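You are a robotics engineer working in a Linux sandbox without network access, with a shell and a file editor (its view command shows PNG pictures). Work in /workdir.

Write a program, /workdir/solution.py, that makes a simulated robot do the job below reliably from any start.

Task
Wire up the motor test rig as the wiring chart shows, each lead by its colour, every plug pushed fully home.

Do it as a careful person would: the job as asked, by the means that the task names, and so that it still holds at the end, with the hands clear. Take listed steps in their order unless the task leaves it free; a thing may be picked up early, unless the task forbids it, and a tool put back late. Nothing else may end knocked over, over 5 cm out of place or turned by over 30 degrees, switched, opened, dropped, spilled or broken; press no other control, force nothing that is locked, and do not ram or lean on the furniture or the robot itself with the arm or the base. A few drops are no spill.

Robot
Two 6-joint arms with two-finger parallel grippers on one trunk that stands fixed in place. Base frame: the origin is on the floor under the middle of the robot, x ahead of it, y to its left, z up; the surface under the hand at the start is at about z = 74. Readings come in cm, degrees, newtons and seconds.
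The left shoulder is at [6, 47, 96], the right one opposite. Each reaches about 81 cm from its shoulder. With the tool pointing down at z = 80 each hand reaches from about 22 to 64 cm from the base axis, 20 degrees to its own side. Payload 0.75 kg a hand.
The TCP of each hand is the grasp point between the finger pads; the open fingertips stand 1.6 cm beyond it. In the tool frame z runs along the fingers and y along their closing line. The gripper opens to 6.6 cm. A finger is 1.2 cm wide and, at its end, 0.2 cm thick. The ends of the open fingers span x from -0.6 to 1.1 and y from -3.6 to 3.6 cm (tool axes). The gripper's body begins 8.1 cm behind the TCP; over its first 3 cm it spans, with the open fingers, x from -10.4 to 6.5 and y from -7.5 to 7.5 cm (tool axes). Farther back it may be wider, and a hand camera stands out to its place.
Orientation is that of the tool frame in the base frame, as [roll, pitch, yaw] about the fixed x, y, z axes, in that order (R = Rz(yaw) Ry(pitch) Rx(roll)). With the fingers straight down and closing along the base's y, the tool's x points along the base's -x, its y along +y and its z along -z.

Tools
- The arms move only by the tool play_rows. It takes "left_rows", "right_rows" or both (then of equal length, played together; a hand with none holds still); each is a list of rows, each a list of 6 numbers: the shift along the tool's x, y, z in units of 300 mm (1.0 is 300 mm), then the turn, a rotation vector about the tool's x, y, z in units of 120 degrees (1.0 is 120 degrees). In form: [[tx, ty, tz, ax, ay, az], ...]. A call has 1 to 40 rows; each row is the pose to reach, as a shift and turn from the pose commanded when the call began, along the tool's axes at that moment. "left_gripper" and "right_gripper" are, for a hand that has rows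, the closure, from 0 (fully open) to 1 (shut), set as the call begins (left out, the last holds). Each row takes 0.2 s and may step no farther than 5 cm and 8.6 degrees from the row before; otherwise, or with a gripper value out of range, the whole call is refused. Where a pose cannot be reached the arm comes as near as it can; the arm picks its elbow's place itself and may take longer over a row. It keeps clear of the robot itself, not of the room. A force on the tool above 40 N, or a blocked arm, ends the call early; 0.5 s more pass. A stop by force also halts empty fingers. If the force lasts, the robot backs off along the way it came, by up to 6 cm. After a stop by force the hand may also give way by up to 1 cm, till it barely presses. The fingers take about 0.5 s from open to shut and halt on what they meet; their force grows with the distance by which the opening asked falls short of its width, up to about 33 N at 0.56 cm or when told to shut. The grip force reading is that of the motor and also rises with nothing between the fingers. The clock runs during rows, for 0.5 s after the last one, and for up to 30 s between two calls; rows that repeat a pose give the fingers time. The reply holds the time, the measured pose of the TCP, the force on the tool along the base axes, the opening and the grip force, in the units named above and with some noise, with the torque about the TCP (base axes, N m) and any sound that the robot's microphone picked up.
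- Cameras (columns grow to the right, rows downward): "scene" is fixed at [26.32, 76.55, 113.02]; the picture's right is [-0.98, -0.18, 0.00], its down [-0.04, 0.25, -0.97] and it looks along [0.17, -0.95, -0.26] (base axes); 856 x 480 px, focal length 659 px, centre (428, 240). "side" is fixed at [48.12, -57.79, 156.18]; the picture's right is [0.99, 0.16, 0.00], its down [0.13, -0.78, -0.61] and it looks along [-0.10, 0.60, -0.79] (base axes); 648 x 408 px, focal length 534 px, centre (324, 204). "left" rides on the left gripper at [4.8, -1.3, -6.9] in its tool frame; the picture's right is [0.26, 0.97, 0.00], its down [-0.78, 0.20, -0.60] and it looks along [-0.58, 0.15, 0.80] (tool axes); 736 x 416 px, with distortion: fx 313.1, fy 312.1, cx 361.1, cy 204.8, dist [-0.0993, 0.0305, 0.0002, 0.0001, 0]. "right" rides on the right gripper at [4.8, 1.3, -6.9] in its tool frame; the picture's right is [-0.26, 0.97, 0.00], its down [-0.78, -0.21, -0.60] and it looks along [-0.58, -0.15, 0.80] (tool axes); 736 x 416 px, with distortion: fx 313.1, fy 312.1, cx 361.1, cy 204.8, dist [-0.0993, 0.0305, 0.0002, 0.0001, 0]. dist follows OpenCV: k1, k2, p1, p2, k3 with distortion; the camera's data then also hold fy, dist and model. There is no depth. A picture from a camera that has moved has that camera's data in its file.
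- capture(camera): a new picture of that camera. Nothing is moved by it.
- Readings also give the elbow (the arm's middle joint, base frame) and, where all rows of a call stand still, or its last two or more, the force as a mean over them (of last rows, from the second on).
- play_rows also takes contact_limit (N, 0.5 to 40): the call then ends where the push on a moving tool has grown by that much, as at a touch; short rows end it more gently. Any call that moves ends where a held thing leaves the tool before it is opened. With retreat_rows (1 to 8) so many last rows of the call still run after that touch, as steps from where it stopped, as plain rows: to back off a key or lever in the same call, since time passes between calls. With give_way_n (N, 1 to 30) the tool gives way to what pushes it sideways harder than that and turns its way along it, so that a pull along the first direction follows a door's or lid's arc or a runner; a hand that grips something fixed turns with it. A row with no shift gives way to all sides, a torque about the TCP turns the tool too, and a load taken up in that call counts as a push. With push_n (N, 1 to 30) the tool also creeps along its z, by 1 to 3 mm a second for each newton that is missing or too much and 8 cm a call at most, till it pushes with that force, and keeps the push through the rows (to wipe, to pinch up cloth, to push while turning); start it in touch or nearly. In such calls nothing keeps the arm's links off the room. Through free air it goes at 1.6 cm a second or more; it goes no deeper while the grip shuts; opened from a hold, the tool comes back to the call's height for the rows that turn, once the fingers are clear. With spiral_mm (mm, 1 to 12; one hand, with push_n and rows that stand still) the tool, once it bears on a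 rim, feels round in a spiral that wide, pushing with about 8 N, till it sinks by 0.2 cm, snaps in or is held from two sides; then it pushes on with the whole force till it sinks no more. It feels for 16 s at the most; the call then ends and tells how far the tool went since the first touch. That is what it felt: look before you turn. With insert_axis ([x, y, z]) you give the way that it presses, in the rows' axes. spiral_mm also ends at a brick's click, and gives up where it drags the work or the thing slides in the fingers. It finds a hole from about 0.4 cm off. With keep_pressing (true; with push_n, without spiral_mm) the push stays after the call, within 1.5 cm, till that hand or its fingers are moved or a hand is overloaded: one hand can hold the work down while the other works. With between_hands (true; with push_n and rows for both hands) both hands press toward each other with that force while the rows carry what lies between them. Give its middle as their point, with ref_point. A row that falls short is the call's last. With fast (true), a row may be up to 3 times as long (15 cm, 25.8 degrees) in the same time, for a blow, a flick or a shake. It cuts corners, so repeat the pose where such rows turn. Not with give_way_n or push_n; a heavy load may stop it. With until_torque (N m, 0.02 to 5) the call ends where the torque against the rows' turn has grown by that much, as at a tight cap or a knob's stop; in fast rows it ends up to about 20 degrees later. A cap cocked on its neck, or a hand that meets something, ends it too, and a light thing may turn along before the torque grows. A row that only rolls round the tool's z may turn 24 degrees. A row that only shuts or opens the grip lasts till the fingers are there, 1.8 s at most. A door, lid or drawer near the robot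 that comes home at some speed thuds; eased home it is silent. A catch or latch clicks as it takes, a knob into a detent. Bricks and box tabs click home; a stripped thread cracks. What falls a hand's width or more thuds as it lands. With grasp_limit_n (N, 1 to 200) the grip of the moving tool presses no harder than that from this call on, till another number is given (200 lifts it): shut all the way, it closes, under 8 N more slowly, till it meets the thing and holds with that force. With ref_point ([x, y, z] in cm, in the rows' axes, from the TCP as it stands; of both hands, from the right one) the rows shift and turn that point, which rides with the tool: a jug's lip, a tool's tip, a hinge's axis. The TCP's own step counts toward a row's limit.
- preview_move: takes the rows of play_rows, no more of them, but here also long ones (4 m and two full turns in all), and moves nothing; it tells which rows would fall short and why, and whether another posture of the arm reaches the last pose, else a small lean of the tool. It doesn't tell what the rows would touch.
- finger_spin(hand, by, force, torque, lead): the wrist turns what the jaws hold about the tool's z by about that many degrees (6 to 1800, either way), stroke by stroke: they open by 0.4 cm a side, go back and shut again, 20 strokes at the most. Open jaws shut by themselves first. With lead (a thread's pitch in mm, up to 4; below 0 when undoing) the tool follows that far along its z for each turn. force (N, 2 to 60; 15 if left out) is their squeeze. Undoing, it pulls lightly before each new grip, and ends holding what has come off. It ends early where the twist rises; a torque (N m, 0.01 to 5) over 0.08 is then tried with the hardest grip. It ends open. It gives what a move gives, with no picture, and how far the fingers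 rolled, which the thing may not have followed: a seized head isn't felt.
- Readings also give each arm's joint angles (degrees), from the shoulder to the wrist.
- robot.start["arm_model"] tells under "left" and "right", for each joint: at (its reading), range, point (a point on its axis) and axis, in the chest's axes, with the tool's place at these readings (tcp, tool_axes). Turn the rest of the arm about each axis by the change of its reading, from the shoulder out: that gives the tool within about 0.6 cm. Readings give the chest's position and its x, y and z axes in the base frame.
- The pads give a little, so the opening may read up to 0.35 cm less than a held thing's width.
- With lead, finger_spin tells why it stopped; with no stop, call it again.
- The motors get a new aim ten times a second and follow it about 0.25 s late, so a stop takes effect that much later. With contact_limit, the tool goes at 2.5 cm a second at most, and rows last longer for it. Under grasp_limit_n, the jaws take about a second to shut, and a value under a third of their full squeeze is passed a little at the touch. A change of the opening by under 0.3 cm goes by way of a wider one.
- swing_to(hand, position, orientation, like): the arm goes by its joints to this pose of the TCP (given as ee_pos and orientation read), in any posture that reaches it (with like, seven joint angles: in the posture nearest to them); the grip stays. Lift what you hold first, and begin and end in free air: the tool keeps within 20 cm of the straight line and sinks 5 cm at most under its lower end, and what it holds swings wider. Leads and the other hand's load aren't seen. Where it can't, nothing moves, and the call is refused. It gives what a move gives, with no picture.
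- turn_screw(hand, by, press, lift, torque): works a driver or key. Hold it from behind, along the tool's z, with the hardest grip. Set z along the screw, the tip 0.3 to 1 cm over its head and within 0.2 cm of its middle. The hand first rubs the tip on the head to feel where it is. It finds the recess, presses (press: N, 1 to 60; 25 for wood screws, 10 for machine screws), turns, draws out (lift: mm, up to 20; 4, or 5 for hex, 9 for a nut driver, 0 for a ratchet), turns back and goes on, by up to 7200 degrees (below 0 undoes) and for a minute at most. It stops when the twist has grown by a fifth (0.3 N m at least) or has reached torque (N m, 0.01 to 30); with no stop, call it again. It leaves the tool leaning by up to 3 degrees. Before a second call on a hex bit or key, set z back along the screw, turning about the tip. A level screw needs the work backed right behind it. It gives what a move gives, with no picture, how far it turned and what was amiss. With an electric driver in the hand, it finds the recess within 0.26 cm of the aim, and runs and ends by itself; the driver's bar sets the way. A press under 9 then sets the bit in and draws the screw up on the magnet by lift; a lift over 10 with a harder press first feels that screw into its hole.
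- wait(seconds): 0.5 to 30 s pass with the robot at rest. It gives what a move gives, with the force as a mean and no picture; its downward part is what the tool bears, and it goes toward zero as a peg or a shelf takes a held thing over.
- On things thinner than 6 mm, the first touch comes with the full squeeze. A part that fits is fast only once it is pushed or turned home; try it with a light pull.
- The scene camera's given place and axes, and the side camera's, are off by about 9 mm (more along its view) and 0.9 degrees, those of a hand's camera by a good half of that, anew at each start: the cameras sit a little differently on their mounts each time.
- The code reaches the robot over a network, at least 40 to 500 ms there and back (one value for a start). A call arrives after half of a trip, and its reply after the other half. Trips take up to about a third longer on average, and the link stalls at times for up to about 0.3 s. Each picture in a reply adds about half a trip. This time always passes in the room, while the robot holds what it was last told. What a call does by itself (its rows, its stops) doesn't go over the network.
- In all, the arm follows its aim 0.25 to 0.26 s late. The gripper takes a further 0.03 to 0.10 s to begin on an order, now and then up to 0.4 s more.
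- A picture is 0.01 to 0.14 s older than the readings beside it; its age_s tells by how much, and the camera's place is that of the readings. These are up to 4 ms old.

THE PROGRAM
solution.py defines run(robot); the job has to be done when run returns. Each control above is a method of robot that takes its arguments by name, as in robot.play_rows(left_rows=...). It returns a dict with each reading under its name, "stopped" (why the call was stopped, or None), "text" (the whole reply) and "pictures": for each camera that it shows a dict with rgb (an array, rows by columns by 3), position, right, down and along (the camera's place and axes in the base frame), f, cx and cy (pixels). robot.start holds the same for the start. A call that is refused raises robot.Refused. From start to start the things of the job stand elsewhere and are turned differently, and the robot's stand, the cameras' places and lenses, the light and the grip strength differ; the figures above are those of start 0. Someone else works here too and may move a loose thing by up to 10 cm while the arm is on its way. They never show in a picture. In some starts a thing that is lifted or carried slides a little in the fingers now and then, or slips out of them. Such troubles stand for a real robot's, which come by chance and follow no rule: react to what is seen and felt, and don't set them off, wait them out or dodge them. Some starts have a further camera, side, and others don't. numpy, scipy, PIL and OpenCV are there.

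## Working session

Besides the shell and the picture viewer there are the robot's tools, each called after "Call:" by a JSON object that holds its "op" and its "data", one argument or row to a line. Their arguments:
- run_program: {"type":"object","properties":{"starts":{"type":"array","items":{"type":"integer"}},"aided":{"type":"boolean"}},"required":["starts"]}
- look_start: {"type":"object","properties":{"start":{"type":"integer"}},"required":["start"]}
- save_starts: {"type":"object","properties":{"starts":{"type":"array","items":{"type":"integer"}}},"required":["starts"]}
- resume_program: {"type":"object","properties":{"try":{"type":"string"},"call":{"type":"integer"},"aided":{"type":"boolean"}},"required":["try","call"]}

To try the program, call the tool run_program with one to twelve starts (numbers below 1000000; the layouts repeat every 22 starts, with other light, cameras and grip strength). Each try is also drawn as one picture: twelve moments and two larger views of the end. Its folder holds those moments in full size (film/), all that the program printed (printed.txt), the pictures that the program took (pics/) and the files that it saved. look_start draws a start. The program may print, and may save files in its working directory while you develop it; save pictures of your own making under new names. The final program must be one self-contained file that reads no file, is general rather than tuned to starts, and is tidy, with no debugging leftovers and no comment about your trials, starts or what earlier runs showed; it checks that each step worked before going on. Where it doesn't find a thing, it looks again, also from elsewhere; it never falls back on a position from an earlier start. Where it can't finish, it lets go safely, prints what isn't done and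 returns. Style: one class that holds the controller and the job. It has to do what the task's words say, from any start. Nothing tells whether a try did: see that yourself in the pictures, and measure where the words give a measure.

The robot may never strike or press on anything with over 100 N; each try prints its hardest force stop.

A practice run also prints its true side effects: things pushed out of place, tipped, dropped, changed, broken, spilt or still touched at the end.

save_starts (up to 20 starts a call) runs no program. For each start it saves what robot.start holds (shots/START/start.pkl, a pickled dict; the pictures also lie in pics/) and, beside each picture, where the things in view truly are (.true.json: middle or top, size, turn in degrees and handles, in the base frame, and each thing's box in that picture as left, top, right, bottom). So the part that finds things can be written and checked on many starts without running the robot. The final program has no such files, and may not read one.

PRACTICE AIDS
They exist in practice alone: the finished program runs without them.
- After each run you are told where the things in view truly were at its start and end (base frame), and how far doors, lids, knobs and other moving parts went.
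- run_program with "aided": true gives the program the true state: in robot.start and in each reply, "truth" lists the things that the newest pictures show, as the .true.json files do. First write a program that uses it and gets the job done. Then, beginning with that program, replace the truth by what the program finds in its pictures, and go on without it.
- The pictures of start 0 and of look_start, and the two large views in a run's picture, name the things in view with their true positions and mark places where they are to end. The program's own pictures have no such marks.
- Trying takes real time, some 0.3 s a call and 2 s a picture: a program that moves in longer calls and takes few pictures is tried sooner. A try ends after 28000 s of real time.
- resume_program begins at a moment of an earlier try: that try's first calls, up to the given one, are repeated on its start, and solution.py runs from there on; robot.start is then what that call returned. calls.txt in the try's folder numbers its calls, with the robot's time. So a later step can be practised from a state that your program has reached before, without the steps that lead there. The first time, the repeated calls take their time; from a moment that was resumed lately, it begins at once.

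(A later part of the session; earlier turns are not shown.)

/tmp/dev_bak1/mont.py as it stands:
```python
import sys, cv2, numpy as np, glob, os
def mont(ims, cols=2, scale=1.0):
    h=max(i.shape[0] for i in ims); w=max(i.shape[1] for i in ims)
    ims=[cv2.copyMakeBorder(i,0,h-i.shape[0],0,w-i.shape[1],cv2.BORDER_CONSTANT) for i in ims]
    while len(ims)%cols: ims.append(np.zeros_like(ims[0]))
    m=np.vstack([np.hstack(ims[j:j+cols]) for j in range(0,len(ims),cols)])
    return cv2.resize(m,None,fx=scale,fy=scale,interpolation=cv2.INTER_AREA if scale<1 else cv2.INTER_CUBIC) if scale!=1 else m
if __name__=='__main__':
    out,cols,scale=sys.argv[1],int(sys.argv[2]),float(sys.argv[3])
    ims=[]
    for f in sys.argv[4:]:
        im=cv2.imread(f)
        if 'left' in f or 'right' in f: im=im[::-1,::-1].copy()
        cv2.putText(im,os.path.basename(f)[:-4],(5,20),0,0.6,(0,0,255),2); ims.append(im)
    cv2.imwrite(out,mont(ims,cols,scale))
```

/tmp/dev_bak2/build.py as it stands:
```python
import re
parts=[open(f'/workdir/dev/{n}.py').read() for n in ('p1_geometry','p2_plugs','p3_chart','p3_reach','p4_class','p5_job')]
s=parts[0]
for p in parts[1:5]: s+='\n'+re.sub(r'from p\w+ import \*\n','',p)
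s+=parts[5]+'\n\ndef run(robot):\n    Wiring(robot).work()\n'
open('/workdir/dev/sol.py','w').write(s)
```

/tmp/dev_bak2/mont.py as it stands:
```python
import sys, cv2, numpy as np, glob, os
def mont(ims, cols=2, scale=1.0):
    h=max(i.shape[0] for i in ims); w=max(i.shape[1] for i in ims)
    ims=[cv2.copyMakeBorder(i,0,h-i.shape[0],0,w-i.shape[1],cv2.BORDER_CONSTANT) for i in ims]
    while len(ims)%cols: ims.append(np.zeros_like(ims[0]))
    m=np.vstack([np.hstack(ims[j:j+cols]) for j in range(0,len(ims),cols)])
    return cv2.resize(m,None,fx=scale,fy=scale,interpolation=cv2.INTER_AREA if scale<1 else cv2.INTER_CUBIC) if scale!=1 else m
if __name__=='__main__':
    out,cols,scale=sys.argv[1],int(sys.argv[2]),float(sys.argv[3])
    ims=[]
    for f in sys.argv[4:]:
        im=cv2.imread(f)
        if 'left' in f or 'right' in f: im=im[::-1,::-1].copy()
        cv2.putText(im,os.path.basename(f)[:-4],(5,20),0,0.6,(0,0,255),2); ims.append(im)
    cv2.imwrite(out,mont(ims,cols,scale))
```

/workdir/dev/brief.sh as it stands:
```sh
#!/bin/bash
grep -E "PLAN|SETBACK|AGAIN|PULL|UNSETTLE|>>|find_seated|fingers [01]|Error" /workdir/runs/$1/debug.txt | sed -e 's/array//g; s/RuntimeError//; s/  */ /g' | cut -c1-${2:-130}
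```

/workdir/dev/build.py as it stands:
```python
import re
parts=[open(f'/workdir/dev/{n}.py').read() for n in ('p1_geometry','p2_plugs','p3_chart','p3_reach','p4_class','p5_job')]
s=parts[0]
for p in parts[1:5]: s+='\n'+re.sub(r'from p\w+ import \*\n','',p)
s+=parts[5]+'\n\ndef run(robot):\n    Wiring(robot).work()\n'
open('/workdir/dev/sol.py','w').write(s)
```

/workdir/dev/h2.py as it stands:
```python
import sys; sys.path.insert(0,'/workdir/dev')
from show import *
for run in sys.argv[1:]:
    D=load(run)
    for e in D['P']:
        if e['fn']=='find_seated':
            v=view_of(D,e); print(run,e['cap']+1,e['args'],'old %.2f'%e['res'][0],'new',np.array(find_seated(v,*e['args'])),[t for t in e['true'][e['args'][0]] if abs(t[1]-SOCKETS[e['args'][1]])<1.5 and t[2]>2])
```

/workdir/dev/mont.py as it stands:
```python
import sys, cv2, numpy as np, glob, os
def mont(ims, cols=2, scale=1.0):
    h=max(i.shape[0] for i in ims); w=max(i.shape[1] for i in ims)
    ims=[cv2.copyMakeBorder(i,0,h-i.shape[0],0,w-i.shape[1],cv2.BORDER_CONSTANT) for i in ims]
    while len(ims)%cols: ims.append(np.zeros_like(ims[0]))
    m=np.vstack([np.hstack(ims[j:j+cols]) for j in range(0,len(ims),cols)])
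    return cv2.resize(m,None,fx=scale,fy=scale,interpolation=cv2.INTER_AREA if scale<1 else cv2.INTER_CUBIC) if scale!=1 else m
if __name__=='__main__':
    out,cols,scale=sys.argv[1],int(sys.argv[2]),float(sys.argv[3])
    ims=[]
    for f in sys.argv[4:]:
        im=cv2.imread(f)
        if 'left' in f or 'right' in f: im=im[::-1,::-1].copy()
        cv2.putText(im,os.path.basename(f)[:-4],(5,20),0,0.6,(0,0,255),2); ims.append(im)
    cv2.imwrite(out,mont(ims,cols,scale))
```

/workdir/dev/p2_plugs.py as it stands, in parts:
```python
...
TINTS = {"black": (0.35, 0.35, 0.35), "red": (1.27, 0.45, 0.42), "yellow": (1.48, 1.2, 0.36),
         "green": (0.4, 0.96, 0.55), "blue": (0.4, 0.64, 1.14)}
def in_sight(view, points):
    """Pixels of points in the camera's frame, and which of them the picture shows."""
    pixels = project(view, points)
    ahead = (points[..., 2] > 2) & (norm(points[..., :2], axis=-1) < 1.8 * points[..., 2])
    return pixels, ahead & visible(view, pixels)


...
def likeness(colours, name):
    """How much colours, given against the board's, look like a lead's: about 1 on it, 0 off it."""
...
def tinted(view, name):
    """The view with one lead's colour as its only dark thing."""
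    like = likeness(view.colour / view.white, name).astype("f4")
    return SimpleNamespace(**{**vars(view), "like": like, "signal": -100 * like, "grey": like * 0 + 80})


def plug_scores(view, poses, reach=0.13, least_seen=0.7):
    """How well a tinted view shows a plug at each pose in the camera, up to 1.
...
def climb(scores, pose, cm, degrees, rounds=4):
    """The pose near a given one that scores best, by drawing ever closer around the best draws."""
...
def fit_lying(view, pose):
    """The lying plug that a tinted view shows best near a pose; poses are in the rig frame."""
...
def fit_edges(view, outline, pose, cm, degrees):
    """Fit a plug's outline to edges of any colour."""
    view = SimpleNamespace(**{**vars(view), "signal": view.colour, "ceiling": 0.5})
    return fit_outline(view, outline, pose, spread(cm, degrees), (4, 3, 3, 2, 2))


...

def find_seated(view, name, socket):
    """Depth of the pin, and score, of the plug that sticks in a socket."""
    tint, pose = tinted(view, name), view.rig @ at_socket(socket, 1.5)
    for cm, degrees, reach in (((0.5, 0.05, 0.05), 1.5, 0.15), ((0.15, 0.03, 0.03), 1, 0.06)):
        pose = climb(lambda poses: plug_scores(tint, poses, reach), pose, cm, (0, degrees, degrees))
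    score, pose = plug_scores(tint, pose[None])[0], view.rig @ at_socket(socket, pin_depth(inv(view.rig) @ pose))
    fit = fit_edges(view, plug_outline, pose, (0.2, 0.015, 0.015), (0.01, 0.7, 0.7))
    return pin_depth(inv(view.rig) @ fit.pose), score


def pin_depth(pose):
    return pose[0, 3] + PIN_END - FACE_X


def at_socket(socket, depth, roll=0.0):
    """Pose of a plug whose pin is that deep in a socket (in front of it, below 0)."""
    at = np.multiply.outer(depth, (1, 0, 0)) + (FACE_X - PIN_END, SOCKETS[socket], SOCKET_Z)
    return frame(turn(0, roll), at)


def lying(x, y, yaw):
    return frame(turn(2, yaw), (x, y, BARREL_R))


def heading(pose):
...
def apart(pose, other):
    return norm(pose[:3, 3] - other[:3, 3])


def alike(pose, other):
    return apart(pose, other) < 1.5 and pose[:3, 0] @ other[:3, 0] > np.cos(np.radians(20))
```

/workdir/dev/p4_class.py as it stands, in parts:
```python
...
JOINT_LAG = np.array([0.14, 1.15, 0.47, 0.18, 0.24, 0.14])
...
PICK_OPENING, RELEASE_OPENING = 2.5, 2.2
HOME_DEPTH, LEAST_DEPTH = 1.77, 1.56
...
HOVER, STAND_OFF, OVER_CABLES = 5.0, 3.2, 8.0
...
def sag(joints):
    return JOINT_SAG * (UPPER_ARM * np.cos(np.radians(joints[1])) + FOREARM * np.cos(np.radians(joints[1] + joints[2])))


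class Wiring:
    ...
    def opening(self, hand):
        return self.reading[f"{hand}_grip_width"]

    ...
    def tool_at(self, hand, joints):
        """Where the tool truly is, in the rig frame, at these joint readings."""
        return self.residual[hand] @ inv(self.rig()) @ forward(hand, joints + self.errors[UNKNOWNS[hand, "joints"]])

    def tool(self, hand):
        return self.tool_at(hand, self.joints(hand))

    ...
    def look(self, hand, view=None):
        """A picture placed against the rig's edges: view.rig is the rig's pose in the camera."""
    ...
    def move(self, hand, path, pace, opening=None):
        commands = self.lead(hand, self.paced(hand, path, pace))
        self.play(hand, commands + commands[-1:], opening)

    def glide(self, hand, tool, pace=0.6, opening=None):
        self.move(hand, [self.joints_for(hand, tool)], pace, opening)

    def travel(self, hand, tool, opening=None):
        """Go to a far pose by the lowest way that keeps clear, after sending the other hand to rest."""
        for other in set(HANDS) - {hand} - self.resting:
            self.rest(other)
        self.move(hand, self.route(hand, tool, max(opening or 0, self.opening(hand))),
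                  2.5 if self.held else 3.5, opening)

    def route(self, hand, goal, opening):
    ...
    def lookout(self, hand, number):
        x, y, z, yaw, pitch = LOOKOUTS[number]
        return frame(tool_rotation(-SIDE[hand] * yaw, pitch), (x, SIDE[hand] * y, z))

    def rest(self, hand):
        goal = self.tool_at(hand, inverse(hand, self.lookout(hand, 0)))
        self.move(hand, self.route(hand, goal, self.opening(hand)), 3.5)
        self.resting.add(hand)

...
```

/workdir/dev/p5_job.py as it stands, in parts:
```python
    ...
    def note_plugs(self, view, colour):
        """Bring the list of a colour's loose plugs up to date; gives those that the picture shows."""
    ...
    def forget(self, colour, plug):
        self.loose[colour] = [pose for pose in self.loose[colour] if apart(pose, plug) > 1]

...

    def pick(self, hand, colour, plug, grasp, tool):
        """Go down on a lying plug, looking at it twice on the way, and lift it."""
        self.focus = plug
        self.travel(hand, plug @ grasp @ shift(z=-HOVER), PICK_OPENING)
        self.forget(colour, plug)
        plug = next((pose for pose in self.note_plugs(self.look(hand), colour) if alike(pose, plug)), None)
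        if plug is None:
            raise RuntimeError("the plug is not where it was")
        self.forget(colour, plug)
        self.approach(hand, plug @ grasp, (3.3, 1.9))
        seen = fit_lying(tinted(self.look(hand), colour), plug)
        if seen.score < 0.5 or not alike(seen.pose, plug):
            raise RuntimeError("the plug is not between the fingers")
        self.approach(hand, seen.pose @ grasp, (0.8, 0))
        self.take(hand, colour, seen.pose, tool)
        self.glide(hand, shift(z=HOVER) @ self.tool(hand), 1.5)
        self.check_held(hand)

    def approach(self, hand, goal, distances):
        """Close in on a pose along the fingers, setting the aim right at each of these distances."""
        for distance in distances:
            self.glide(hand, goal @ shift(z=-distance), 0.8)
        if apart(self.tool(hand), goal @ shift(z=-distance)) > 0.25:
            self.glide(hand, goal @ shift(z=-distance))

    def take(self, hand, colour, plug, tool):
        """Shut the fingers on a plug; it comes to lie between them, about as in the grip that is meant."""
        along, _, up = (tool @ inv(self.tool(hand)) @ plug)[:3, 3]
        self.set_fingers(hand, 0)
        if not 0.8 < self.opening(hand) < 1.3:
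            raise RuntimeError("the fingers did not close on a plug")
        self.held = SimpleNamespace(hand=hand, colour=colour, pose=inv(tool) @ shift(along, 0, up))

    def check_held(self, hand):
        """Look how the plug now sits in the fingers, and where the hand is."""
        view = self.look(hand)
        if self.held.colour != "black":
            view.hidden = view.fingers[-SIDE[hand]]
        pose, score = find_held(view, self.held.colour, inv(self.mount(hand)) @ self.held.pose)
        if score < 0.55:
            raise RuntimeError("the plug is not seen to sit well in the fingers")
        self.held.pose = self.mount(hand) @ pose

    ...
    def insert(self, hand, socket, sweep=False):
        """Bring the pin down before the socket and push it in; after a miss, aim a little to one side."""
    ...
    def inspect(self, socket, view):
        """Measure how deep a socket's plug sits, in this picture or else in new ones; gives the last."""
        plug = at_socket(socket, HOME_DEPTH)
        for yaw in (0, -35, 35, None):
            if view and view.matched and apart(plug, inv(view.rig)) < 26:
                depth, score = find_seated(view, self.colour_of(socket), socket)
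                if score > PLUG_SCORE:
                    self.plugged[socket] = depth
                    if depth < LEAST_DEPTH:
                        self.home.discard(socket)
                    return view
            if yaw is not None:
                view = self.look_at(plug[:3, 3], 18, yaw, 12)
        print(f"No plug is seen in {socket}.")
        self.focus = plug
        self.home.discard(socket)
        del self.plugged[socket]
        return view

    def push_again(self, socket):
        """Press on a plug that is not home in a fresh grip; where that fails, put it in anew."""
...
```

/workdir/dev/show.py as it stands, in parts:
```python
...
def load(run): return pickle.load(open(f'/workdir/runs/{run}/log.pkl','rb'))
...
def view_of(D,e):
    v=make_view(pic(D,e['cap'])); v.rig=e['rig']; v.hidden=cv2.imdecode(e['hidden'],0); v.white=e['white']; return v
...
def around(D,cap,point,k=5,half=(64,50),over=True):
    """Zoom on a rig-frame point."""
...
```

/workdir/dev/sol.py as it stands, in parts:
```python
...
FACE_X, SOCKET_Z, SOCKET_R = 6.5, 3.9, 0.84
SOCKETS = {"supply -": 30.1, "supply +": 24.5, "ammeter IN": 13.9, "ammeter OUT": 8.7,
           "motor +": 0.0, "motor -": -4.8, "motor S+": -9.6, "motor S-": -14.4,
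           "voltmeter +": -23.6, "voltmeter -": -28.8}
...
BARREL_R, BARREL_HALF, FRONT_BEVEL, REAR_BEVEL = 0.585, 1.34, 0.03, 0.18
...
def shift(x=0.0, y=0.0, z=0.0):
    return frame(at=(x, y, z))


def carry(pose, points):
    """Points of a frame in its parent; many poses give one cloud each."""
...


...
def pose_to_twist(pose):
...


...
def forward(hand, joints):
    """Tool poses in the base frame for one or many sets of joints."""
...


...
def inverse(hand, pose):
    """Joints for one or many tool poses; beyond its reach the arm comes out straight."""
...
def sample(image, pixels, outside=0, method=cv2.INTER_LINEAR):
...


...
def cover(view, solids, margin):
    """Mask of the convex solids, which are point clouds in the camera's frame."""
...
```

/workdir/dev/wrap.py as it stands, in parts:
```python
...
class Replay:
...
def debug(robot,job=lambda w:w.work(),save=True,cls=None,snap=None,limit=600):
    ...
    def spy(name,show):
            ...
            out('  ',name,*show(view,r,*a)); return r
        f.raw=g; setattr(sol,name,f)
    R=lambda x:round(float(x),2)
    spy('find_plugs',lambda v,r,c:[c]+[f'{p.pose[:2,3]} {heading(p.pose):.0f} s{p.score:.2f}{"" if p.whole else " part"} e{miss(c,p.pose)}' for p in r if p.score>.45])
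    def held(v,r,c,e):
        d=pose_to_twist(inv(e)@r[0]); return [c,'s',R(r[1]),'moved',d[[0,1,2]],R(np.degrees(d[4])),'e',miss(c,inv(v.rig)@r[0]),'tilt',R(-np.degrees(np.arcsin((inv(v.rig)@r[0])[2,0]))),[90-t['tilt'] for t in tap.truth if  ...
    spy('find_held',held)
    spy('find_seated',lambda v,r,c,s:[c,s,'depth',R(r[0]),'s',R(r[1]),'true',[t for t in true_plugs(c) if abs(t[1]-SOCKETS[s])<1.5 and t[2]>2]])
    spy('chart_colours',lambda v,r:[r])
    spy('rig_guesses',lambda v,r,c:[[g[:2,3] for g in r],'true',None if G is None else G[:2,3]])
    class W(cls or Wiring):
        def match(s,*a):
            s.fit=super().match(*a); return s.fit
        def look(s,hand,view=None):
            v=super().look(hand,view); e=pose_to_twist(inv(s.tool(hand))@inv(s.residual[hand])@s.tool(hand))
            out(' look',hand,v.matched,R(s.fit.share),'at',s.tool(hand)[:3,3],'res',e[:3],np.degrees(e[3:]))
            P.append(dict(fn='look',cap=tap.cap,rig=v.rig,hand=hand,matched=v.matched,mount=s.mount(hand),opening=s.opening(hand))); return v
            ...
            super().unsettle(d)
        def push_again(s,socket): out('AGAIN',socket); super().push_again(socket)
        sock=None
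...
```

```bash
cd /workdir; grep -E "^\[(29[0-9]|30[0-9]|32[5-9]|33[0-9])\]" runs/016_start0/debug.txt | sed 's/  */ /g' | cut -c1-150; python3 - <<'E'
import sys; sys.path.insert(0,'dev')
from show import *
D=load('016_start0')
ims=[around(D,c-1,(4.5,-4.8,3.9),3,(75,60)) for c in (311,313,315,317,364,366)]
cv2.imwrite('v/a.jpg',mont(ims,3))
E
```

```text
[290] glide [-7.64 6.41 7.15] err [-0.16 -0.28 -0.7 ]
[291] look right 64 0.76 at [-7.82 6.16 6.47] res [ 0.03 0.02 -0.02] [-0.04 0.05 -0.05]
[291] find_held black s 0.71 moved [ 0.08 0.03 -0.02] 1.14 e [-0.03 0.41 0.15] tilt 1.29 [-1]
[291] via [array([-7.8, 6.2, 9. ])]
[292] travel right [-0.26 -4.83 9.5 ] err [0.12 0.09 0.07] q [ 45. -47. 76. -21. 44. 56.]
[293] look right 180 0.9 at [-0.06 -4.66 9.56] res [ 0.03 -0.02 -0.04] [0.17 0.11 0.11]
[293] find_held black s 0.73 moved [ 0.18 -0.01 -0.12] -3.84 e [-0.01 0.26 -0.02] tilt -4.52 [-4]
[294] pin [-2.49 0.28 0.96] dF [-23.68 -24.28 6.56] |F| 15.27 dq [-1.47 5.03 -3.9 5.18 1.46 -4.2 ]
[295] pin [-1.81 -0.04 0.1 ] dF [-0.71 1.9 0.3 ] |F| 14.61 dq [-0.74 1.27 -0.38 -0.34 -1.22 -0.29]
[296] look right 93 0.92 at [ 1.06 -4.9 5.66] res [ 0.04 -0.02 -0.02] [0.12 0.08 0.12]
[296] find_held black s 0.66 moved [-0.01 -0. 0. ] -0.31 e [-0.04 0.2 0.01] tilt -0.38 [0]
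[297] pin [-1.51 0.03 -0.02] dF [-1.39 -3.51 -0.99] |F| 17.77 dq [-0.09 1.14 -2.1 0.33 1.81 -0.21]
[298] pin [-0.97 -0.03 0.04] dF [-2.59 -2.51 -1.18] |F| 18.0 dq [-0.5 0.41 -0.85 0.23 0.02 -0.72]
[299] look right 102 0.89 at [ 1.93 -4.87 5.63] res [ 0.04 -0.01 0. ] [0.09 0.11 0.12]
[299] find_held black s 0.67 moved [-0. -0. 0.] -0.11 e [-0.08 0.22 -0.03] tilt -0.11 [0]
[300] pin [-0.45 -0.05 0.1 ] dF [-0. -0.2 -0.3] |F| 18.1 dq [-0.39 0.75 -1.53 0.34 0.8 -0.76]
[301] pin [ 0.03 -0.06 0.02] dF [-0.1 -0.4 0.2] |F| 18.35 dq [-0.45 0.53 -0.85 0.34 -0.04 -1.1 ]
[302] pin [0.49 0.22 0.04] dF [-1. 0.6 1.8] |F| 18.68 dq [-0.23 0.86 -1.74 0.64 0.67 -1.01]
[303] pin [ 0.67 0.22 -0.19] dF [-6.68 -2.13 1.63] |F| 24.81 dq [ 0.02 1.04 -1.68 -0.06 1.52 0.43]
[303] PRESS motor - from [ 0.67 0.22 -0.19] q [ 40.8 -35.7 62.7 -14.6 48.7 47.9] slack [-0.08 2.98 -6.31 2.27 6.22 -4.51]
[304] pin [ 1.12 0.19 -0.32] dF [ 8.23 12.93 -2.57] |F| 15.54 dq [-0.73 0.01 0.34 1.03 -1.62 -1.52]
[305] pin [ 1.19 0.2 -0.44] dF [-0.75 12.1 2.07] |F| 12.3 dq [-0.53 -0.09 0.31 1.56 -0.81 -1.42]
[306] pin [ 1.2 0.2 -0.45] dF [-5.56 11.27 -0.7 ] |F| 12.59 dq [-0.05 -0.1 0.25 0.09 -0.37 -0.1 ]
[307] pin [ 1.39 0.13 -0.4 ] dF [-11.65 8.54 -1.37] |F| 14.51 dq [-0.2 -0.03 0.03 0.08 -0.37 0.21]
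[308] pin [ 1.37 0.18 -0.39] dF [5.28 5.53 2.36] |F| 8.01 dq [-0.08 -0.2 0.41 0.31 -0.55 -0.56]
[309] fingers 2.26 0.2
[325] glide [ 5.11 -4.8 5.07] err [-0.03 -0.16 -0.23]
[326] glide [ 5.11 -4.8 5.07] err [-0.1 0.05 0.06]
[327] fingers 1.02 33.0
[327] PRESS motor - from [2. 0.08 0.04] q [ 41.6 -36.8 68.1 -26.5 38.9 58.4] slack [ 0.05 2.62 -5.93 3.92 5.74 -6.07]
[328] pin [2.01 0. 0.07] dF [-16.25 -8.6 -0.41] |F| 18.39 dq [ 0.02 -0.03 0.05 -0.32 0.12 0.09]
[329] pin [ 2.05 -0.02 0.1 ] dF [-9.21 2.95 1.13] |F| 9.74 dq [-0.06 -0.01 -0.05 0.06 0.04 -0.29]
[330] pin [ 2.14 -0.03 0.14] dF [-10.22 2.94 -0.56] |F| 10.65 dq [-0.03 0. 0.01 -0.22 -0.18 0.41]
[331] pin [ 2.17 -0.05 0.17] dF [-16.12 1.09 -2.14] |F| 16.29 dq [ 0.02 -0.03 0.09 -0.35 -0.1 0.22]
[332] pin [ 2.16 -0.01 0.19] dF [0.59 2.1 0.09] |F| 2.19 dq [ 0.16 0.05 -0.02 -0.48 0.06 0.78]
[332] PULL motor -
[333] pin [2.16 0. 0.15] dF [8.98 4.26 0.35] |F| 9.94 dq [ 0.19 0.01 0.33 -1.06 -0.39 1.25]
[334] pin [ 2.09 -0. 0.14] dF [15.05 9. 1.32] |F| 17.58 dq [ 0.16 -0.05 0.25 -0.56 -0.13 0.98]
[335] pin [1.94 0.03 0.08] dF [15.06 7.6 2.82] |F| 17.11 dq [ 0.27 -0.06 0.37 -0.71 -0.12 1.14]
[336] pin [1.76 0.04 0.07] dF [15.38 5. 2.22] |F| 16.32 dq [ 0.35 0.03 0.05 -0.66 0.43 1.28]
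[337] pin [ 1.34 0.04 -0.03] dF [11.11 0.78 4.25] |F| 11.92 dq [ 0.52 -0.06 0.27 -0.46 0.66 1.75]
[338] pin [ 1.22 -0.02 -0.03] dF [-10.93 -10.97 0.07] |F| 15.49 dq [ 0.2 0.01 -0. -0.36 0.49 0.72]
[339] pin [-5.19 -0.02 -0.23] dF [11.22 12.27 -0.98] |F| 16.65 dq [ 6.28 -6.26 13.58 -8.48 -2.36 14.84]
```

View /workdir/v/a.jpg

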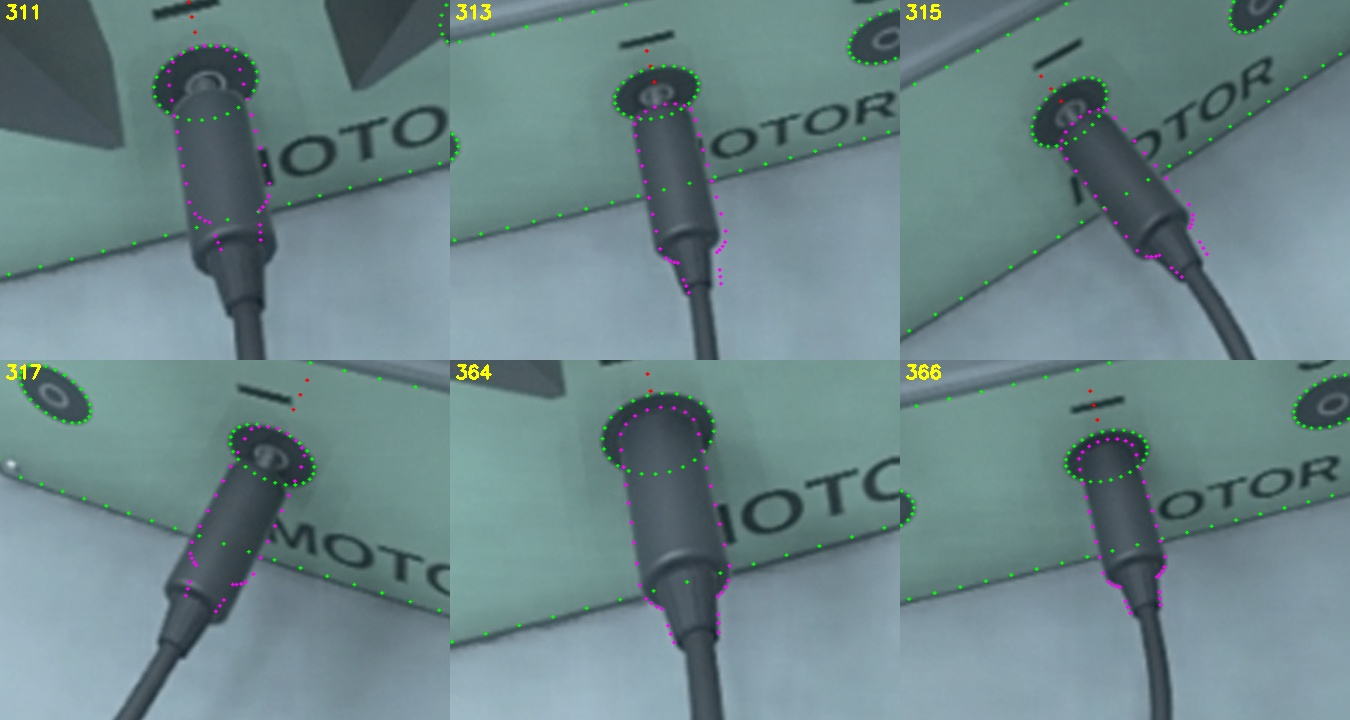

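```bash
cd /workdir; dev/brief.sh 016_start3; grep -E "^\[(6[0-7]|32[0-9])\]" runs/016_start3/debug.txt | sed 's/  */ /g' | cut -c1-150; python3 dev/show.py 016_start3 62 324 326 340
```

```text
[0] UNSETTLE 4.0
[27] PLAN voltmeter - right from [ 3.15 -5.6 ] 91 pitch 33 skew,roll [-10. -15.] spot None
[36] fingers 1.04 22.1
[53] >> None snap
[57] find_seated blue voltmeter - depth 1.81 s 1.0 true [([ 5.48, -28.9 , 4. ])]
[57] PLAN voltmeter + right from [-3.72 -5.62] 91 pitch 27 skew,roll [-0. 0.] spot None
[66] fingers 0.01 17.1
[66] SETBACK connect ('the fingers did not close on a plug')
[71] PLAN voltmeter + right from [-4.55 -5.48] 97 pitch 27 skew,roll [-0. 0.] spot None
[79] fingers 1.05 22.3
[96] >> None snap
[100] find_seated green voltmeter + depth 1.83 s 1.0 true [([ 5.56, -23.69, 4. ])]
[100] PLAN motor S- right from [-0.3 -5.44] 91 pitch 27 skew,roll [ -0. -10.] spot None
[102] SETBACK connect ('the plug is not where it was')
[102] PLAN motor S- right from [-1.84 -6.26] 86 pitch 27 skew,roll [-0. 0.] spot None
[110] fingers 1.06 21.4
[127] >> None snap
[131] find_seated blue motor S- depth 1.83 s 1.0 true [([ 5.64, -14.49, 4. ])]
[131] PLAN motor S+ right from [-7.32 -5.46] 91 pitch 27 skew,roll [-0. 0.] spot None
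[139] fingers 1.04 22.4
[157] >> None snap
[161] find_seated green motor S+ depth 1.8 s 1.0 true [([ 5.58, -9.78, 4. ])]
[161] PLAN supply - left from [-3.77 6.2 ] -92 pitch 33 skew,roll [-0. 0.] spot None
[170] fingers 1.09 21.7
[177] UNSETTLE 0.8
[187] >> None snap
[191] find_seated black supply - depth 1.83 s 0.7 true [([ 5.76, 29.97, 4. ])]
[195] PLAN supply + left from [-10.75 6.18] -91 pitch 33 skew,roll [ 0. -5.] spot None
[204] fingers 1.07 21.9
[221] >> None snap
[225] find_seated red supply + depth 1.81 s 1.0 true [([ 5.77, 24.36, 4. ])]
[225] PLAN ammeter IN left from [-14.14 6.15] -90 pitch 27 skew,roll [-0. -5.] spot None
[233] fingers 1.09 22.0
[250] >> None snap
[254] find_seated red ammeter IN depth 1.78 s 1.0 true [([ 5.72, 13.75, 4. ])]
[254] PLAN motor - left from [-7.39 6.1 ] -91 pitch 33 skew,roll [-0. 0.] spot None
[262] fingers 1.1 21.7
[279] >> None snap
[283] find_seated black motor - depth 1.8 s 0.44 true [([ 5.64, -4.87, 4. ])]
[286] find_seated black motor - depth 1.79 s 0.8 true [([ 5.64, -4.87, 4. ])]
[286] PLAN motor + right from [-10.71 -5.68] 92 pitch 27 skew,roll [-0. 0.] spot None
[294] fingers 1.07 21.9
[310] >> None snap
[314] find_seated yellow motor + depth 1.75 s 1.0 true [([ 5.59, -0.16, 4. ])]
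[314] PLAN ammeter OUT right from [-14.33 -5.32] 91 pitch 39 skew,roll [-0. 0.] spot None
[322] fingers 1.07 22.0
[329] SETBACK connect ('the plug is not seen to sit well in the fingers')
[337] PLAN ammeter OUT left from [-3.23 4.15] -17 pitch 33 skew,roll [-0. 0.] spot None
[346] fingers 1.04 21.7
[362] >> None snap
[366] find_seated yellow ammeter OUT depth 1.65 s 0.71 true [([5.54, 8.55, 4. ])]
[368] find_seated black supply - depth 1.79 s 0.9 true [([ 5.76, 29.97, 4. ])]
[368] find_seated red supply + depth 1.79 s 1.0 true [([ 5.77, 24.36, 4. ])]
[368] find_seated red ammeter IN depth 1.81 s 0.91 true [([ 5.72, 13.75, 4. ])]
[370] find_seated yellow ammeter OUT depth 1.66 s 0.7 true [([5.54, 8.55, 4. ])]
[370] find_seated yellow motor + depth 1.71 s 1.0 true [([ 5.59, -0.16, 4. ])]
[370] find_seated black motor - depth 1.79 s 0.81 true [([ 5.64, -4.87, 4. ])]
[370] find_seated green motor S+ depth 1.74 s 0.65 true [([ 5.58, -9.78, 4. ])]
[373] find_seated blue motor S- depth 1.77 s 1.0 true [([ 5.64, -14.49, 4. ])]
[373] find_seated green voltmeter + depth 1.8 s 1.0 true [([ 5.56, -23.69, 4. ])]
[373] find_seated blue voltmeter - depth 1.72 s 1.0 true [([ 5.48, -28.9 , 4. ])]
[60] glide [-3.69 -7.25 4.69] err [-0.03 -0.05 0.04]
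[61] glide [-3.69 -6.61 3.45] err [ 0.1 -0.03 0.06]
[62] look right 149 0.95 at [-3.61 -6.65 3.53] res [-0.01 -0.06 0.01] [ 0.04 0.02 -0.03]
[63] glide [-3.7 -6. 2.47] err [ 0.36 -0.07 0.4 ]
[64] glide [-3.71 -5.64 1.75] err [ 0.97 -0.15 0.92]
[65] glide [-3.71 -5.64 1.75] err [ 0.84 -0.09 0.88]
[66] fingers 0.01 17.1
[66] SETBACK connect RuntimeError('the fingers did not close on a plug')
[67] fingers 2.17 0.0
[320] glide [-14.85 -6.16 2.33] err [-0.1 -0.08 -0. ]
[321] glide [-14.74 -5.67 1.71] err [0.11 0.03 0.06]
[322] fingers 1.07 22.0
[323] glide [-14.54 -5.57 6.76] err [-0.32 -0.07 -0.14]
[324] look right 49 0.73 at [-14.81 -5.66 6.67] res [-0.03 0.03 0.02] [-0.1 -0.08 0.01]
[324] find_held yellow s 0.63 moved [-0.12 -0.03 0.02] 0.48 e [0.19 0.12 0.02] tilt 0.44 [0]
[324] via [array([-14.8, -5.7, 9. ])]
[325] travel right [-0.13 8.24 9.06] err [-0.05 -0.09 0.12] q [ 59. -32. 58. -44. 30. 94.]
[326] look right 144 0.85 at [-0.23 8.26 9.22] res [-0.01 -0.06 0.01] [0.14 0.01 0.07]
[326] find_held yellow s 0.57 moved [-0.07 -0.01 -0.02] -0.22 e [-0.02 0.11 -0.16] tilt -0.34 [-1]
[327] pin [-2.38 0.04 1.16] dF [0.52 4.19 1.99] |F| 17.9 dq [-0.93 4.27 -1.9 -2.32 -2.38 2.49]
[328] pin [-1.98 -0.08 0.02] dF [-2.03 -2.6 0.51] |F| 21.2 dq [-0.55 1.49 -0.81 0.41 -0.78 -0.93]
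[329] look right 117 0.93 at [1.15 8.12 5. ] res [-0.02 -0.04 0.02] [0.08 0.02 0.02]
[329] find_held yellow s 0.55 moved [-0.06 0. -0. ] -0.45 e [-0.11 0.05 -0.09] tilt -0.23 [-1]
[329] SETBACK connect RuntimeError('the plug is not seen to sit well in the fingers')
[329] via [array([-3.9, 8.1, 16. ]), array([-4.2, 4. , 9. ])]
```

View /workdir/v/a.jpg

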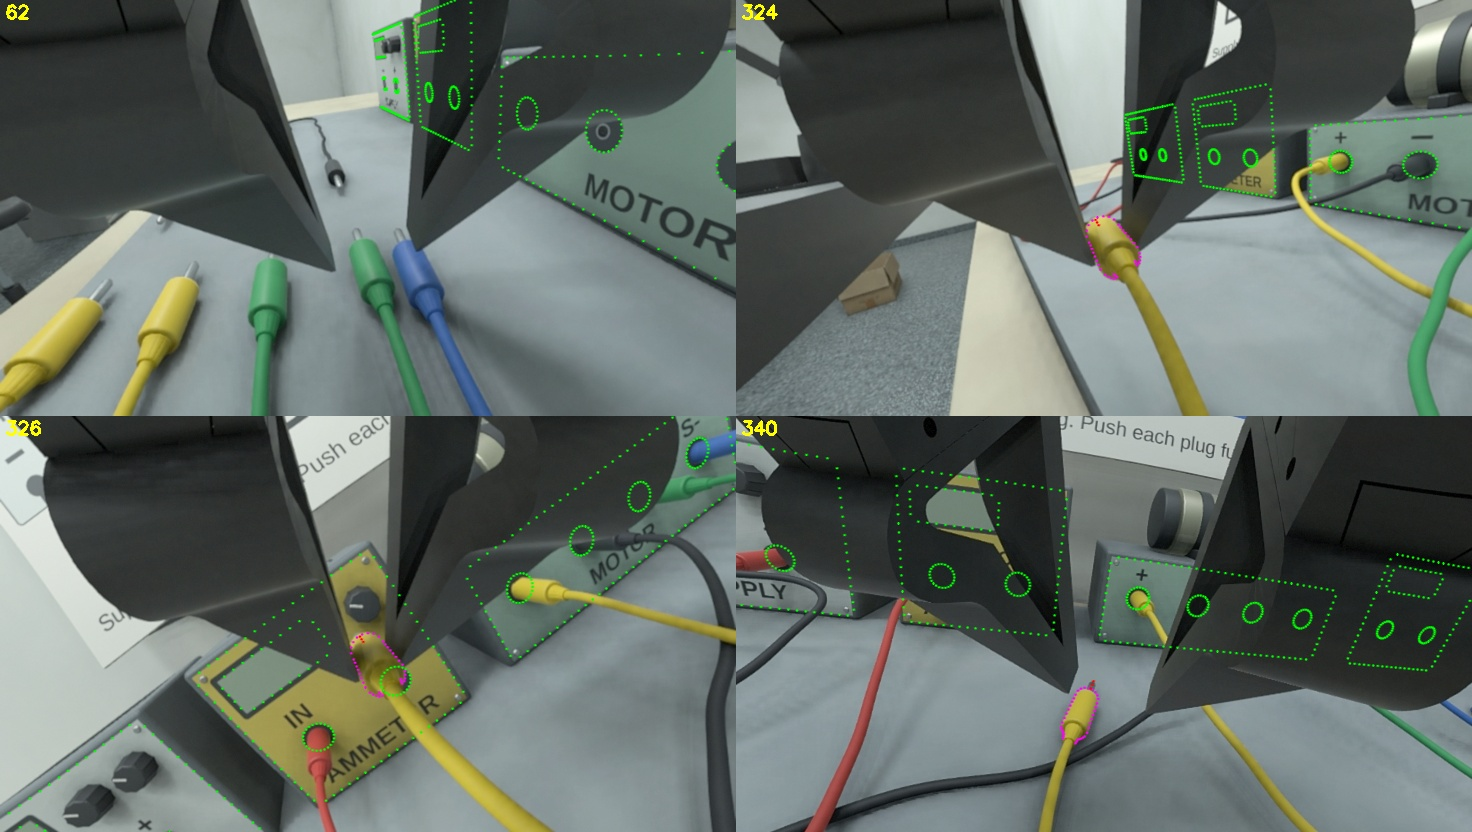

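```bash
cd /workdir; grep -E "^\[(17[4-9]|180)\].*look" runs/016_start3/debug.txt | cut -c1-150;  grep -E "^\[(19[0-9]|20[0-9])\].*look" runs/016_start0/debug.txt | cut -c1-150; tail -1 runs/016_start3/debug.txt; python3 - <<'E'
p='dev/p2_plugs.py'; s=open(p).read()
a=s.index('def find_seated'); b=s.index('def pin_depth')
s=s[:a]+'''def find_seated(view, name, socket):
    """Depth of the pin, and score, of the plug that sticks in a socket."""
    tint, pose = tinted(view, name), view.rig @ at_socket(socket, 1.4)
    if name == "black":
        angle = np.arange(12) * np.pi / 6
        ring = (FACE_X, SOCKETS[socket], SOCKET_Z) + SOCKET_R * np.c_[0 * angle, np.cos(angle), np.sin(angle)]
        tint.hidden = view.hidden | cover(view, [carry(view.rig, ring)], 2)
    for cm, degrees, reach in (((0.4, 0.06, 0.06), 2.5, 0.15), ((0.15, 0.04, 0.04), 1.5, 0.06)):
        pose = climb(lambda poses: plug_scores(tint, poses, reach, 0.5), pose, cm, (0, degrees, degrees))
    fit = fit_edges(view, plug_outline, pose, (0.15, 0.03, 0.03), (0.01, 1, 1))
    return pin_depth(inv(view.rig) @ fit.pose), plug_scores(tint, pose[None], 0.13, 0.5)[0]


def room_beside(view, plug):
    """How far from a lying plug's axis the board is free of leads, on its left and on its right."""
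    widths = np.arange(0.85, 2.3, 0.05)
    side, out, along = np.meshgrid((1, -1), widths, (-0.7, -0.3, 0.1, 0.5), indexing="ij")
    pixels, seen = in_sight(view, carry(view.rig @ plug, np.stack([along, side * out, 0 * out], -1)))
    colours = sample(view.colour, pixels) / view.white
    taken = seen & np.any([likeness(colours, name) > (0.75 if name == "black" else 0.5) for name in TINTS], 0)
    return np.where(taken.any(2), widths, widths[-1]).min(1)


'''+s[b:]
open(p,'w').write(s)

p='dev/p4_class.py'; s=open(p).read()
s=s.replace('''        self.move(hand, self.route(hand, tool, max(opening or 0, self.opening(hand))),
                  2.5 if self.held else 3.5, opening)
''','''        self.follow_route(hand, tool, opening)

    def follow_route(self, hand, goal, opening=None):
        self.check_command(hand)
        path = self.route(hand, goal, max(opening or 0, self.opening(hand)))
        self.move(hand, path, 2.5 if self.held else 3.5, opening)

    def check_command(self, hand):
        """The robot resets its aim after a hard touch; a free arm that is far off its command shows that."""
        joints = self.joints(hand)
        expected = joints + self.way[hand] * JOINT_LAG - sag(joints)
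        gap = pose_to_twist(inv(forward(hand, expected)) @ forward(hand, self.command[hand]))
        if norm(gap[:3]) > 2 or norm(gap[3:]) > np.radians(2.5):
            self.command[hand] = expected
''')
s=s.replace('''        goal = self.tool_at(hand, inverse(hand, self.lookout(hand, 0)))
        self.move(hand, self.route(hand, goal, self.opening(hand)), 3.5)
''','''        self.follow_route(hand, self.tool_at(hand, inverse(hand, self.lookout(hand, 0))))
''')
open(p,'w').write(s)

p='dev/p5_job.py'; s=open(p).read()
a=s.index('    def pick('); b=s.index('    def take(')
s=s[:a]+'''    def pick(self, hand, colour, plug, grasp, tool):
        """Go down on a lying plug, looking at it twice on the way, and lift it."""
        self.focus, over = plug, plug @ shift(-0.8) @ grasp @ shift(z=-HOVER)
        self.travel(hand, over, PICK_OPENING)
        if apart(self.tool(hand), over) > 0.9:
            self.glide(hand, over)
        self.forget(colour, plug)
        view = self.look(hand)
        plug = next((pose for pose in self.note_plugs(view, colour) if alike(pose, plug)), None)
        if plug is None:
            raise RuntimeError("the plug is not where it was")
        self.forget(colour, plug)
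        left, right = np.minimum((room_beside(view, plug) + BARREL_R) / 2 - 0.1, PICK_OPENING / 2)
        grasp = shift(y=(left - right) / 2) @ grasp
        self.approach(hand, plug @ grasp, (3.3, 1.9), max(left + right, 1.8))
        seen = fit_lying(tinted(self.look(hand), colour), plug)
        if seen.score < 0.45 or not alike(seen.pose, plug):
            raise RuntimeError("the plug is not between the fingers")
        self.approach(hand, seen.pose @ grasp, (0.8, 0))
        self.take(hand, colour, seen.pose, tool)
        self.glide(hand, shift(z=HOVER) @ self.tool(hand), 1.5)
        self.check_held(hand)

    def approach(self, hand, goal, distances, opening=None):
        """Close in on a pose along the fingers, setting the aim right at each of these distances."""
        for distance in distances:
            self.glide(hand, goal @ shift(z=-distance), 0.8, opening)
        if 0.25 < apart(self.tool(hand), goal @ shift(z=-distance)) < 0.8:
            self.glide(hand, goal @ shift(z=-distance))

'''+s[b:]
s=s.replace('''        if score < 0.55:
            raise RuntimeError("the plug is not seen''','''        if score < 0.42:
            raise RuntimeError("the plug is not seen''')
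s=s.replace("self.plugged[socket] = depth\n","self.plugged[socket] = min(depth, HOME_DEPTH)\n")
open(p,'w').write(s)
p='dev/wrap.py'; s=open(p).read()
s=s.replace("    spy('chart_colours'","    spy('room_beside',lambda v,r,p:[r])\n    spy('fit_lying_',None) if 0 else None\n    spy('chart_colours'")
s=s.replace("        def push_again(s,socket)","        def check_command(s,h):\n            c=s.command[h]; super().check_command(h)\n            if c is not s.command[h]: out(' RESYNC',c-s.command[h])\n        def push_again(s,socket)")
open(p,'w').write(s)
E
sed -i 's/PULL|/PULL|RESYNC|room_beside|/' dev/brief.sh
python3 dev/build.py; python3 dev/h2.py 016_start0 016_start3 012_start0 | sed 's/array//; s/  */ /g'; python3 - <<'E'
import sys; sys.path.insert(0,'dev')
from show import *
for run in ('016_start0','016_start3'):
    D=load(run); o=[]
    for e in D['P']:
        if e['fn']=='find_plugs':
            v=view_of(D,e)
            for r in e['res']:
                if r.score>.6 and r.whole and apart(r.pose,inv(v.rig))<14.5: o.append(f"{e['cap']+1}{e['args'][0][:3]}{room_beside(v,r.pose)}")
    print(run,*o)
E
```

```text
[174]  look left 83 0.81 at [-0.7  30.49  8.57] res [ 0.05 -0.04 -0.03] [ 0.02 -0.04 -0.03]
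[177]  look left 64 0.97 at [ 1.04 29.77  4.9 ] res [-0.09 -0.   -0.08] [-0.03 -0.12  0.02]
[180]  look left 56 0.92 at [ 1.89 30.07  5.01] res [-0.08 -0.03 -0.07] [ 0.01 -0.09  0.04]
[190]  look left 126 0.95 at [ 2.43 30.48  9.83] res [-0.02 -0.06 -0.04] [ 0.04 -0.04 -0.07]
[192]  look left 220 0.93 at [-13.36   9.84  17.79] res [ 0.03 -0.06  0.07] [0.01 0.05 0.18]
[195]  look right 235 0.99 at [-16.49   7.28  15.25] res [-0.01 -0.01  0.01] [ 0.03 -0.06  0.  ]
[198]  look left 59 0.84 at [-11.67   8.62   5.73] res [ 0.06 -0.04  0.03] [ 0.09  0.14 -0.04]
[201]  look left 26 0.63 at [-10.68   7.59   3.14] res [ 0.03 -0.02  0.04] [ 0.06  0.09 -0.07]
[206]  look left 67 0.97 at [-10.65   6.4    6.99] res [ 0.03 -0.07  0.05] [0.19 0.08 0.03]
[208]  look left 145 0.97 at [ 0.   24.91  8.86] res [ 0.01 -0.11 -0.05] [ 0.08 -0.09  0.2 ]
[374] rig [-0.15 -0.2   0.27  0.18 -0.23  0.  ] [array([ 2.47, -0.24, -0.42, -6.86,  1.75, -1.85]), array([ 0.43, -0.03,  0.08, -0.94, -0.38,  4.92])]
016_start0 54 ('blue', 'voltmeter -') old 1.74 new [1.68 1. ] [([ 5.7 , -28.87, 4. ])]
016_start0 98 ('green', 'voltmeter +') old 1.80 new [1.73 1. ] [([ 5.8 , -23.67, 4. ])]
016_start0 131 ('blue', 'motor S-') old 1.68 new [1.5 1. ] [([ 5.7 , -14.47, 4. ])]
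016_start0 190 ('black', 'supply -') old 1.82 new [1.8 0.91] [([ 5.6 , 30.03, 4. ])]
016_start0 225 ('red', 'supply +') old 1.73 new [1.72 1. ] [([ 5.6 , 24.43, 4. ])]
016_start0 253 ('red', 'ammeter IN') old 1.72 new [1.69 1. ] [([ 5.6 , 13.83, 4. ])]
016_start0 311 ('black', 'motor -') old 2.06 new [1.11 0.87] [([ 5.1 , -4.87, 4. ])]
016_start0 313 ('black', 'motor -') old 1.09 new [1.11 1. ] [([ 5.1 , -4.87, 4. ])]
016_start0 315 ('black', 'motor -') old 1.15 new [1.19 0.89] [([ 5.1 , -4.87, 4. ])]
016_start0 317 ('black', 'motor -') old 1.97 new [1.1 0.99] [([ 5.1 , -4.87, 4. ])]
016_start0 364 ('black', 'motor -') old 1.77 new [1.71 0.78] [([ 5.7 , -4.87, 4. ])]
016_start0 366 ('black', 'motor -') old 1.77 new [1.7 0.97] [([ 5.7 , -4.87, 4. ])]
016_start0 449 ('black', 'supply -') old 1.79 new [1.77 1. ] [([ 5.7 , 30.03, 4. ])]
016_start0 449 ('red', 'supply +') old 1.68 new [1.6 1. ] [([ 5.6 , 24.43, 4. ])]
016_start0 449 ('red', 'ammeter IN') old 1.75 new [1.72 1. ] [([ 5.6 , 13.83, 4. ])]
016_start0 452 ('black', 'motor -') old 1.78 new [1.54 0.75] [([ 5.7 , -4.87, 4. ])]
016_start0 454 ('black', 'motor -') old 1.76 new [1.77 0.85] [([ 5.7 , -4.87, 4. ])]
016_start0 454 ('blue', 'motor S-') old 1.72 new [1.74 0.77] [([ 5.7 , -14.47, 4. ])]
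016_start0 456 ('blue', 'motor S-') old 1.69 new [1.6 1. ] [([ 5.7 , -14.47, 4. ])]
016_start0 456 ('green', 'voltmeter +') old 1.77 new [1.77 1. ] [([ 5.8 , -23.67, 4. ])]
016_start0 456 ('blue', 'voltmeter -') old 1.69 new [1.72 1. ] [([ 5.8 , -28.87, 4. ])]
016_start0 488 ('green', 'motor S+') old 1.81 new [1.72 1. ] [([ 5.8 , -9.67, 4. ])]
016_start3 57 ('blue', 'voltmeter -') old 1.81 new [1.62 1. ] [([ 5.48, -28.9 , 4. ])]
016_start3 100 ('green', 'voltmeter +') old 1.83 new [1.74 1. ] [([ 5.56, -23.69, 4. ])]
016_start3 131 ('blue', 'motor S-') old 1.83 new [1.74 1. ] [([ 5.64, -14.49, 4. ])]
016_start3 161 ('green', 'motor S+') old 1.80 new [1.71 1. ] [([ 5.58, -9.78, 4. ])]
016_start3 191 ('black', 'supply -') old 1.83 new [1.77 0.9 ] [([ 5.76, 29.97, 4. ])]
016_start3 225 ('red', 'supply +') old 1.81 new [1.79 1. ] [([ 5.77, 24.36, 4. ])]
016_start3 254 ('red', 'ammeter IN') old 1.78 new [1.68 1. ] [([ 5.72, 13.75, 4. ])]
016_start3 283 ('black', 'motor -') old 1.80 new [1.43 0.79] [([ 5.64, -4.87, 4. ])]
016_start3 286 ('black', 'motor -') old 1.79 new [1.79 0.89] [([ 5.64, -4.87, 4. ])]
016_start3 314 ('yellow', 'motor +') old 1.75 new [1.69 1. ] [([ 5.59, -0.16, 4. ])]
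016_start3 366 ('yellow', 'ammeter OUT') old 1.65 new [1.58 0.71] [([5.54, 8.55, 4. ])]
016_start3 368 ('black', 'supply -') old 1.79 new [1.71 1. ] [([ 5.76, 29.97, 4. ])]
016_start3 368 ('red', 'supply +') old 1.79 new [1.75 1. ] [([ 5.77, 24.36, 4. ])]
016_start3 368 ('red', 'ammeter IN') old 1.81 new [1.79 1. ] [([ 5.72, 13.75, 4. ])]
016_start3 370 ('yellow', 'ammeter OUT') old 1.66 new [1.6 0.7] [([5.54, 8.55, 4. ])]
016_start3 370 ('yellow', 'motor +') old 1.71 new [1.67 1. ] [([ 5.59, -0.16, 4. ])]
016_start3 370 ('black', 'motor -') old 1.79 new [1.74 0.91] [([ 5.64, -4.87, 4. ])]
016_start3 370 ('green', 'motor S+') old 1.74 new [2.01 0.95] [([ 5.58, -9.78, 4. ])]
016_start3 373 ('blue', 'motor S-') old 1.77 new [1.75 1. ] [([ 5.64, -14.49, 4. ])]
016_start3 373 ('green', 'voltmeter +') old 1.80 new [1.76 1. ] [([ 5.56, -23.69, 4. ])]
016_start3 373 ('blue', 'voltmeter -') old 1.72 new [1.73 1. ] [([ 5.48, -28.9 , 4. ])]
012_start0 80 ('blue', 'voltmeter -') old 1.69 new [1.62 1. ] [([ 5.8 , -28.97, 4. ])]
012_start0 113 ('blue', 'motor S-') old 1.72 new [1.64 1. ] [([ 5.8 , -14.57, 4. ])]
012_start0 145 ('green', 'voltmeter +') old 1.55 new [1.51 1. ] [([ 5.7 , -23.77, 4. ])]
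016_start0 26blu[2.25 2.25] 56gre[2.25 0.95] 56gre[2.25 2.25] 70gre[1.9 1.8] 104blu[2.25 2.25] 164bla[2.25 2.25] 164bla[2.25 2.25] 198red[2.25 2.25] 198red[2.25 2.25] 227red[2.25 2.05] 281bla[2.25 2.25] 460gre[2.25 2.25]
016_start3 29blu[2.25 2.25] 29blu[2.25 2.25] 59gre[2.25 0.9 ] 73gre[2.1  2.05] 102blu[2.25 2.25] 104blu[2.25 2.25] 133gre[2.25 2.25] 164bla[2.25 2.25] 164bla[2.25 2.25] 227red[2.25 1.95] 256bla[2.25 2.25] 316yel[2.25 2.25]
```

```bash
cd /workdir; python3 - <<'E'
p='dev/p2_plugs.py'; s=open(p).read()
a=s.index('    for cm, degrees, reach in (((0.4, 0.06, 0.06), 2.5'); b=s.index('def room_beside')
s=s[:a]+'''    for cm, degrees, reach in (((0.4, 0.08, 0.01), (0, 0.7, 3), 0.15), ((0.15, 0.04, 0.01), (0, 0.5, 1.5), 0.06)):
        pose = climb(lambda poses: plug_scores(tint, poses, reach, 0.5), pose, cm, degrees)
    fit = fit_edges(view, plug_outline, pose, (0.2, 0.03, 0.015), (0.01, 0.7, 1))
    return pin_depth(inv(view.rig) @ fit.pose), plug_scores(tint, pose[None], 0.13, 0.5)[0]


'''+s[b:]
open(p,'w').write(s)
E
python3 dev/build.py; python3 dev/h2.py 016_start0 016_start3 012_start0 | sed 's/array//; s/  */ /g' | awk '{for(i=1;i<=NF;i++) if($i=="old") printf "%s:%s>%s/%s  ",$2,$(i+1),$(i+3),$(i+4)}' | tr -d '[]'
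```

```text
54:1.74>1.74/1.  98:1.80>1.83/1.  131:1.68>1.64/1.  190:1.82>1.84/0.91  225:1.73>1.73/1.  253:1.72>1.75/1.  311:2.06>1.16/0.88  313:1.09>1.14/1.  315:1.15>1.15/0.87  317:1.97>1.16/0.99  364:1.77>1.78/0.74  366:1.77>1.77/0.97  449:1.79>1.77/1.  449:1.68>1.66/1.  449:1.75>1.74/1.  452:1.78>1.59/0.81  454:1.76>1.75/0.85  454:1.72>1.74/0.77  456:1.69>1.68/1.  456:1.77>1.77/1.  456:1.69>1.71/1.  488:1.81>1.82/1.  57:1.81>1.69/1.  100:1.83>1.81/1.  131:1.83>1.81/1.  161:1.80>1.78/1.  191:1.83>1.81/0.92  225:1.81>1.79/1.  254:1.78>1.78/1.  283:1.80>1.43/0.81  286:1.79>1.78/0.92  314:1.75>1.69/1.  366:1.65>1.58/0.7  368:1.79>1.78/0.99  368:1.79>1.77/1.  368:1.81>1.79/1.  370:1.66>1.67/0.7  370:1.71>1.7/1.  370:1.79>1.77/0.86  370:1.74>1.76/0.91  373:1.77>1.77/1.  373:1.80>1.76/1.  373:1.72>1.73/1.  80:1.69>1.67/1.  113:1.72>1.71/1.  145:1.55>1.52/1.  
```

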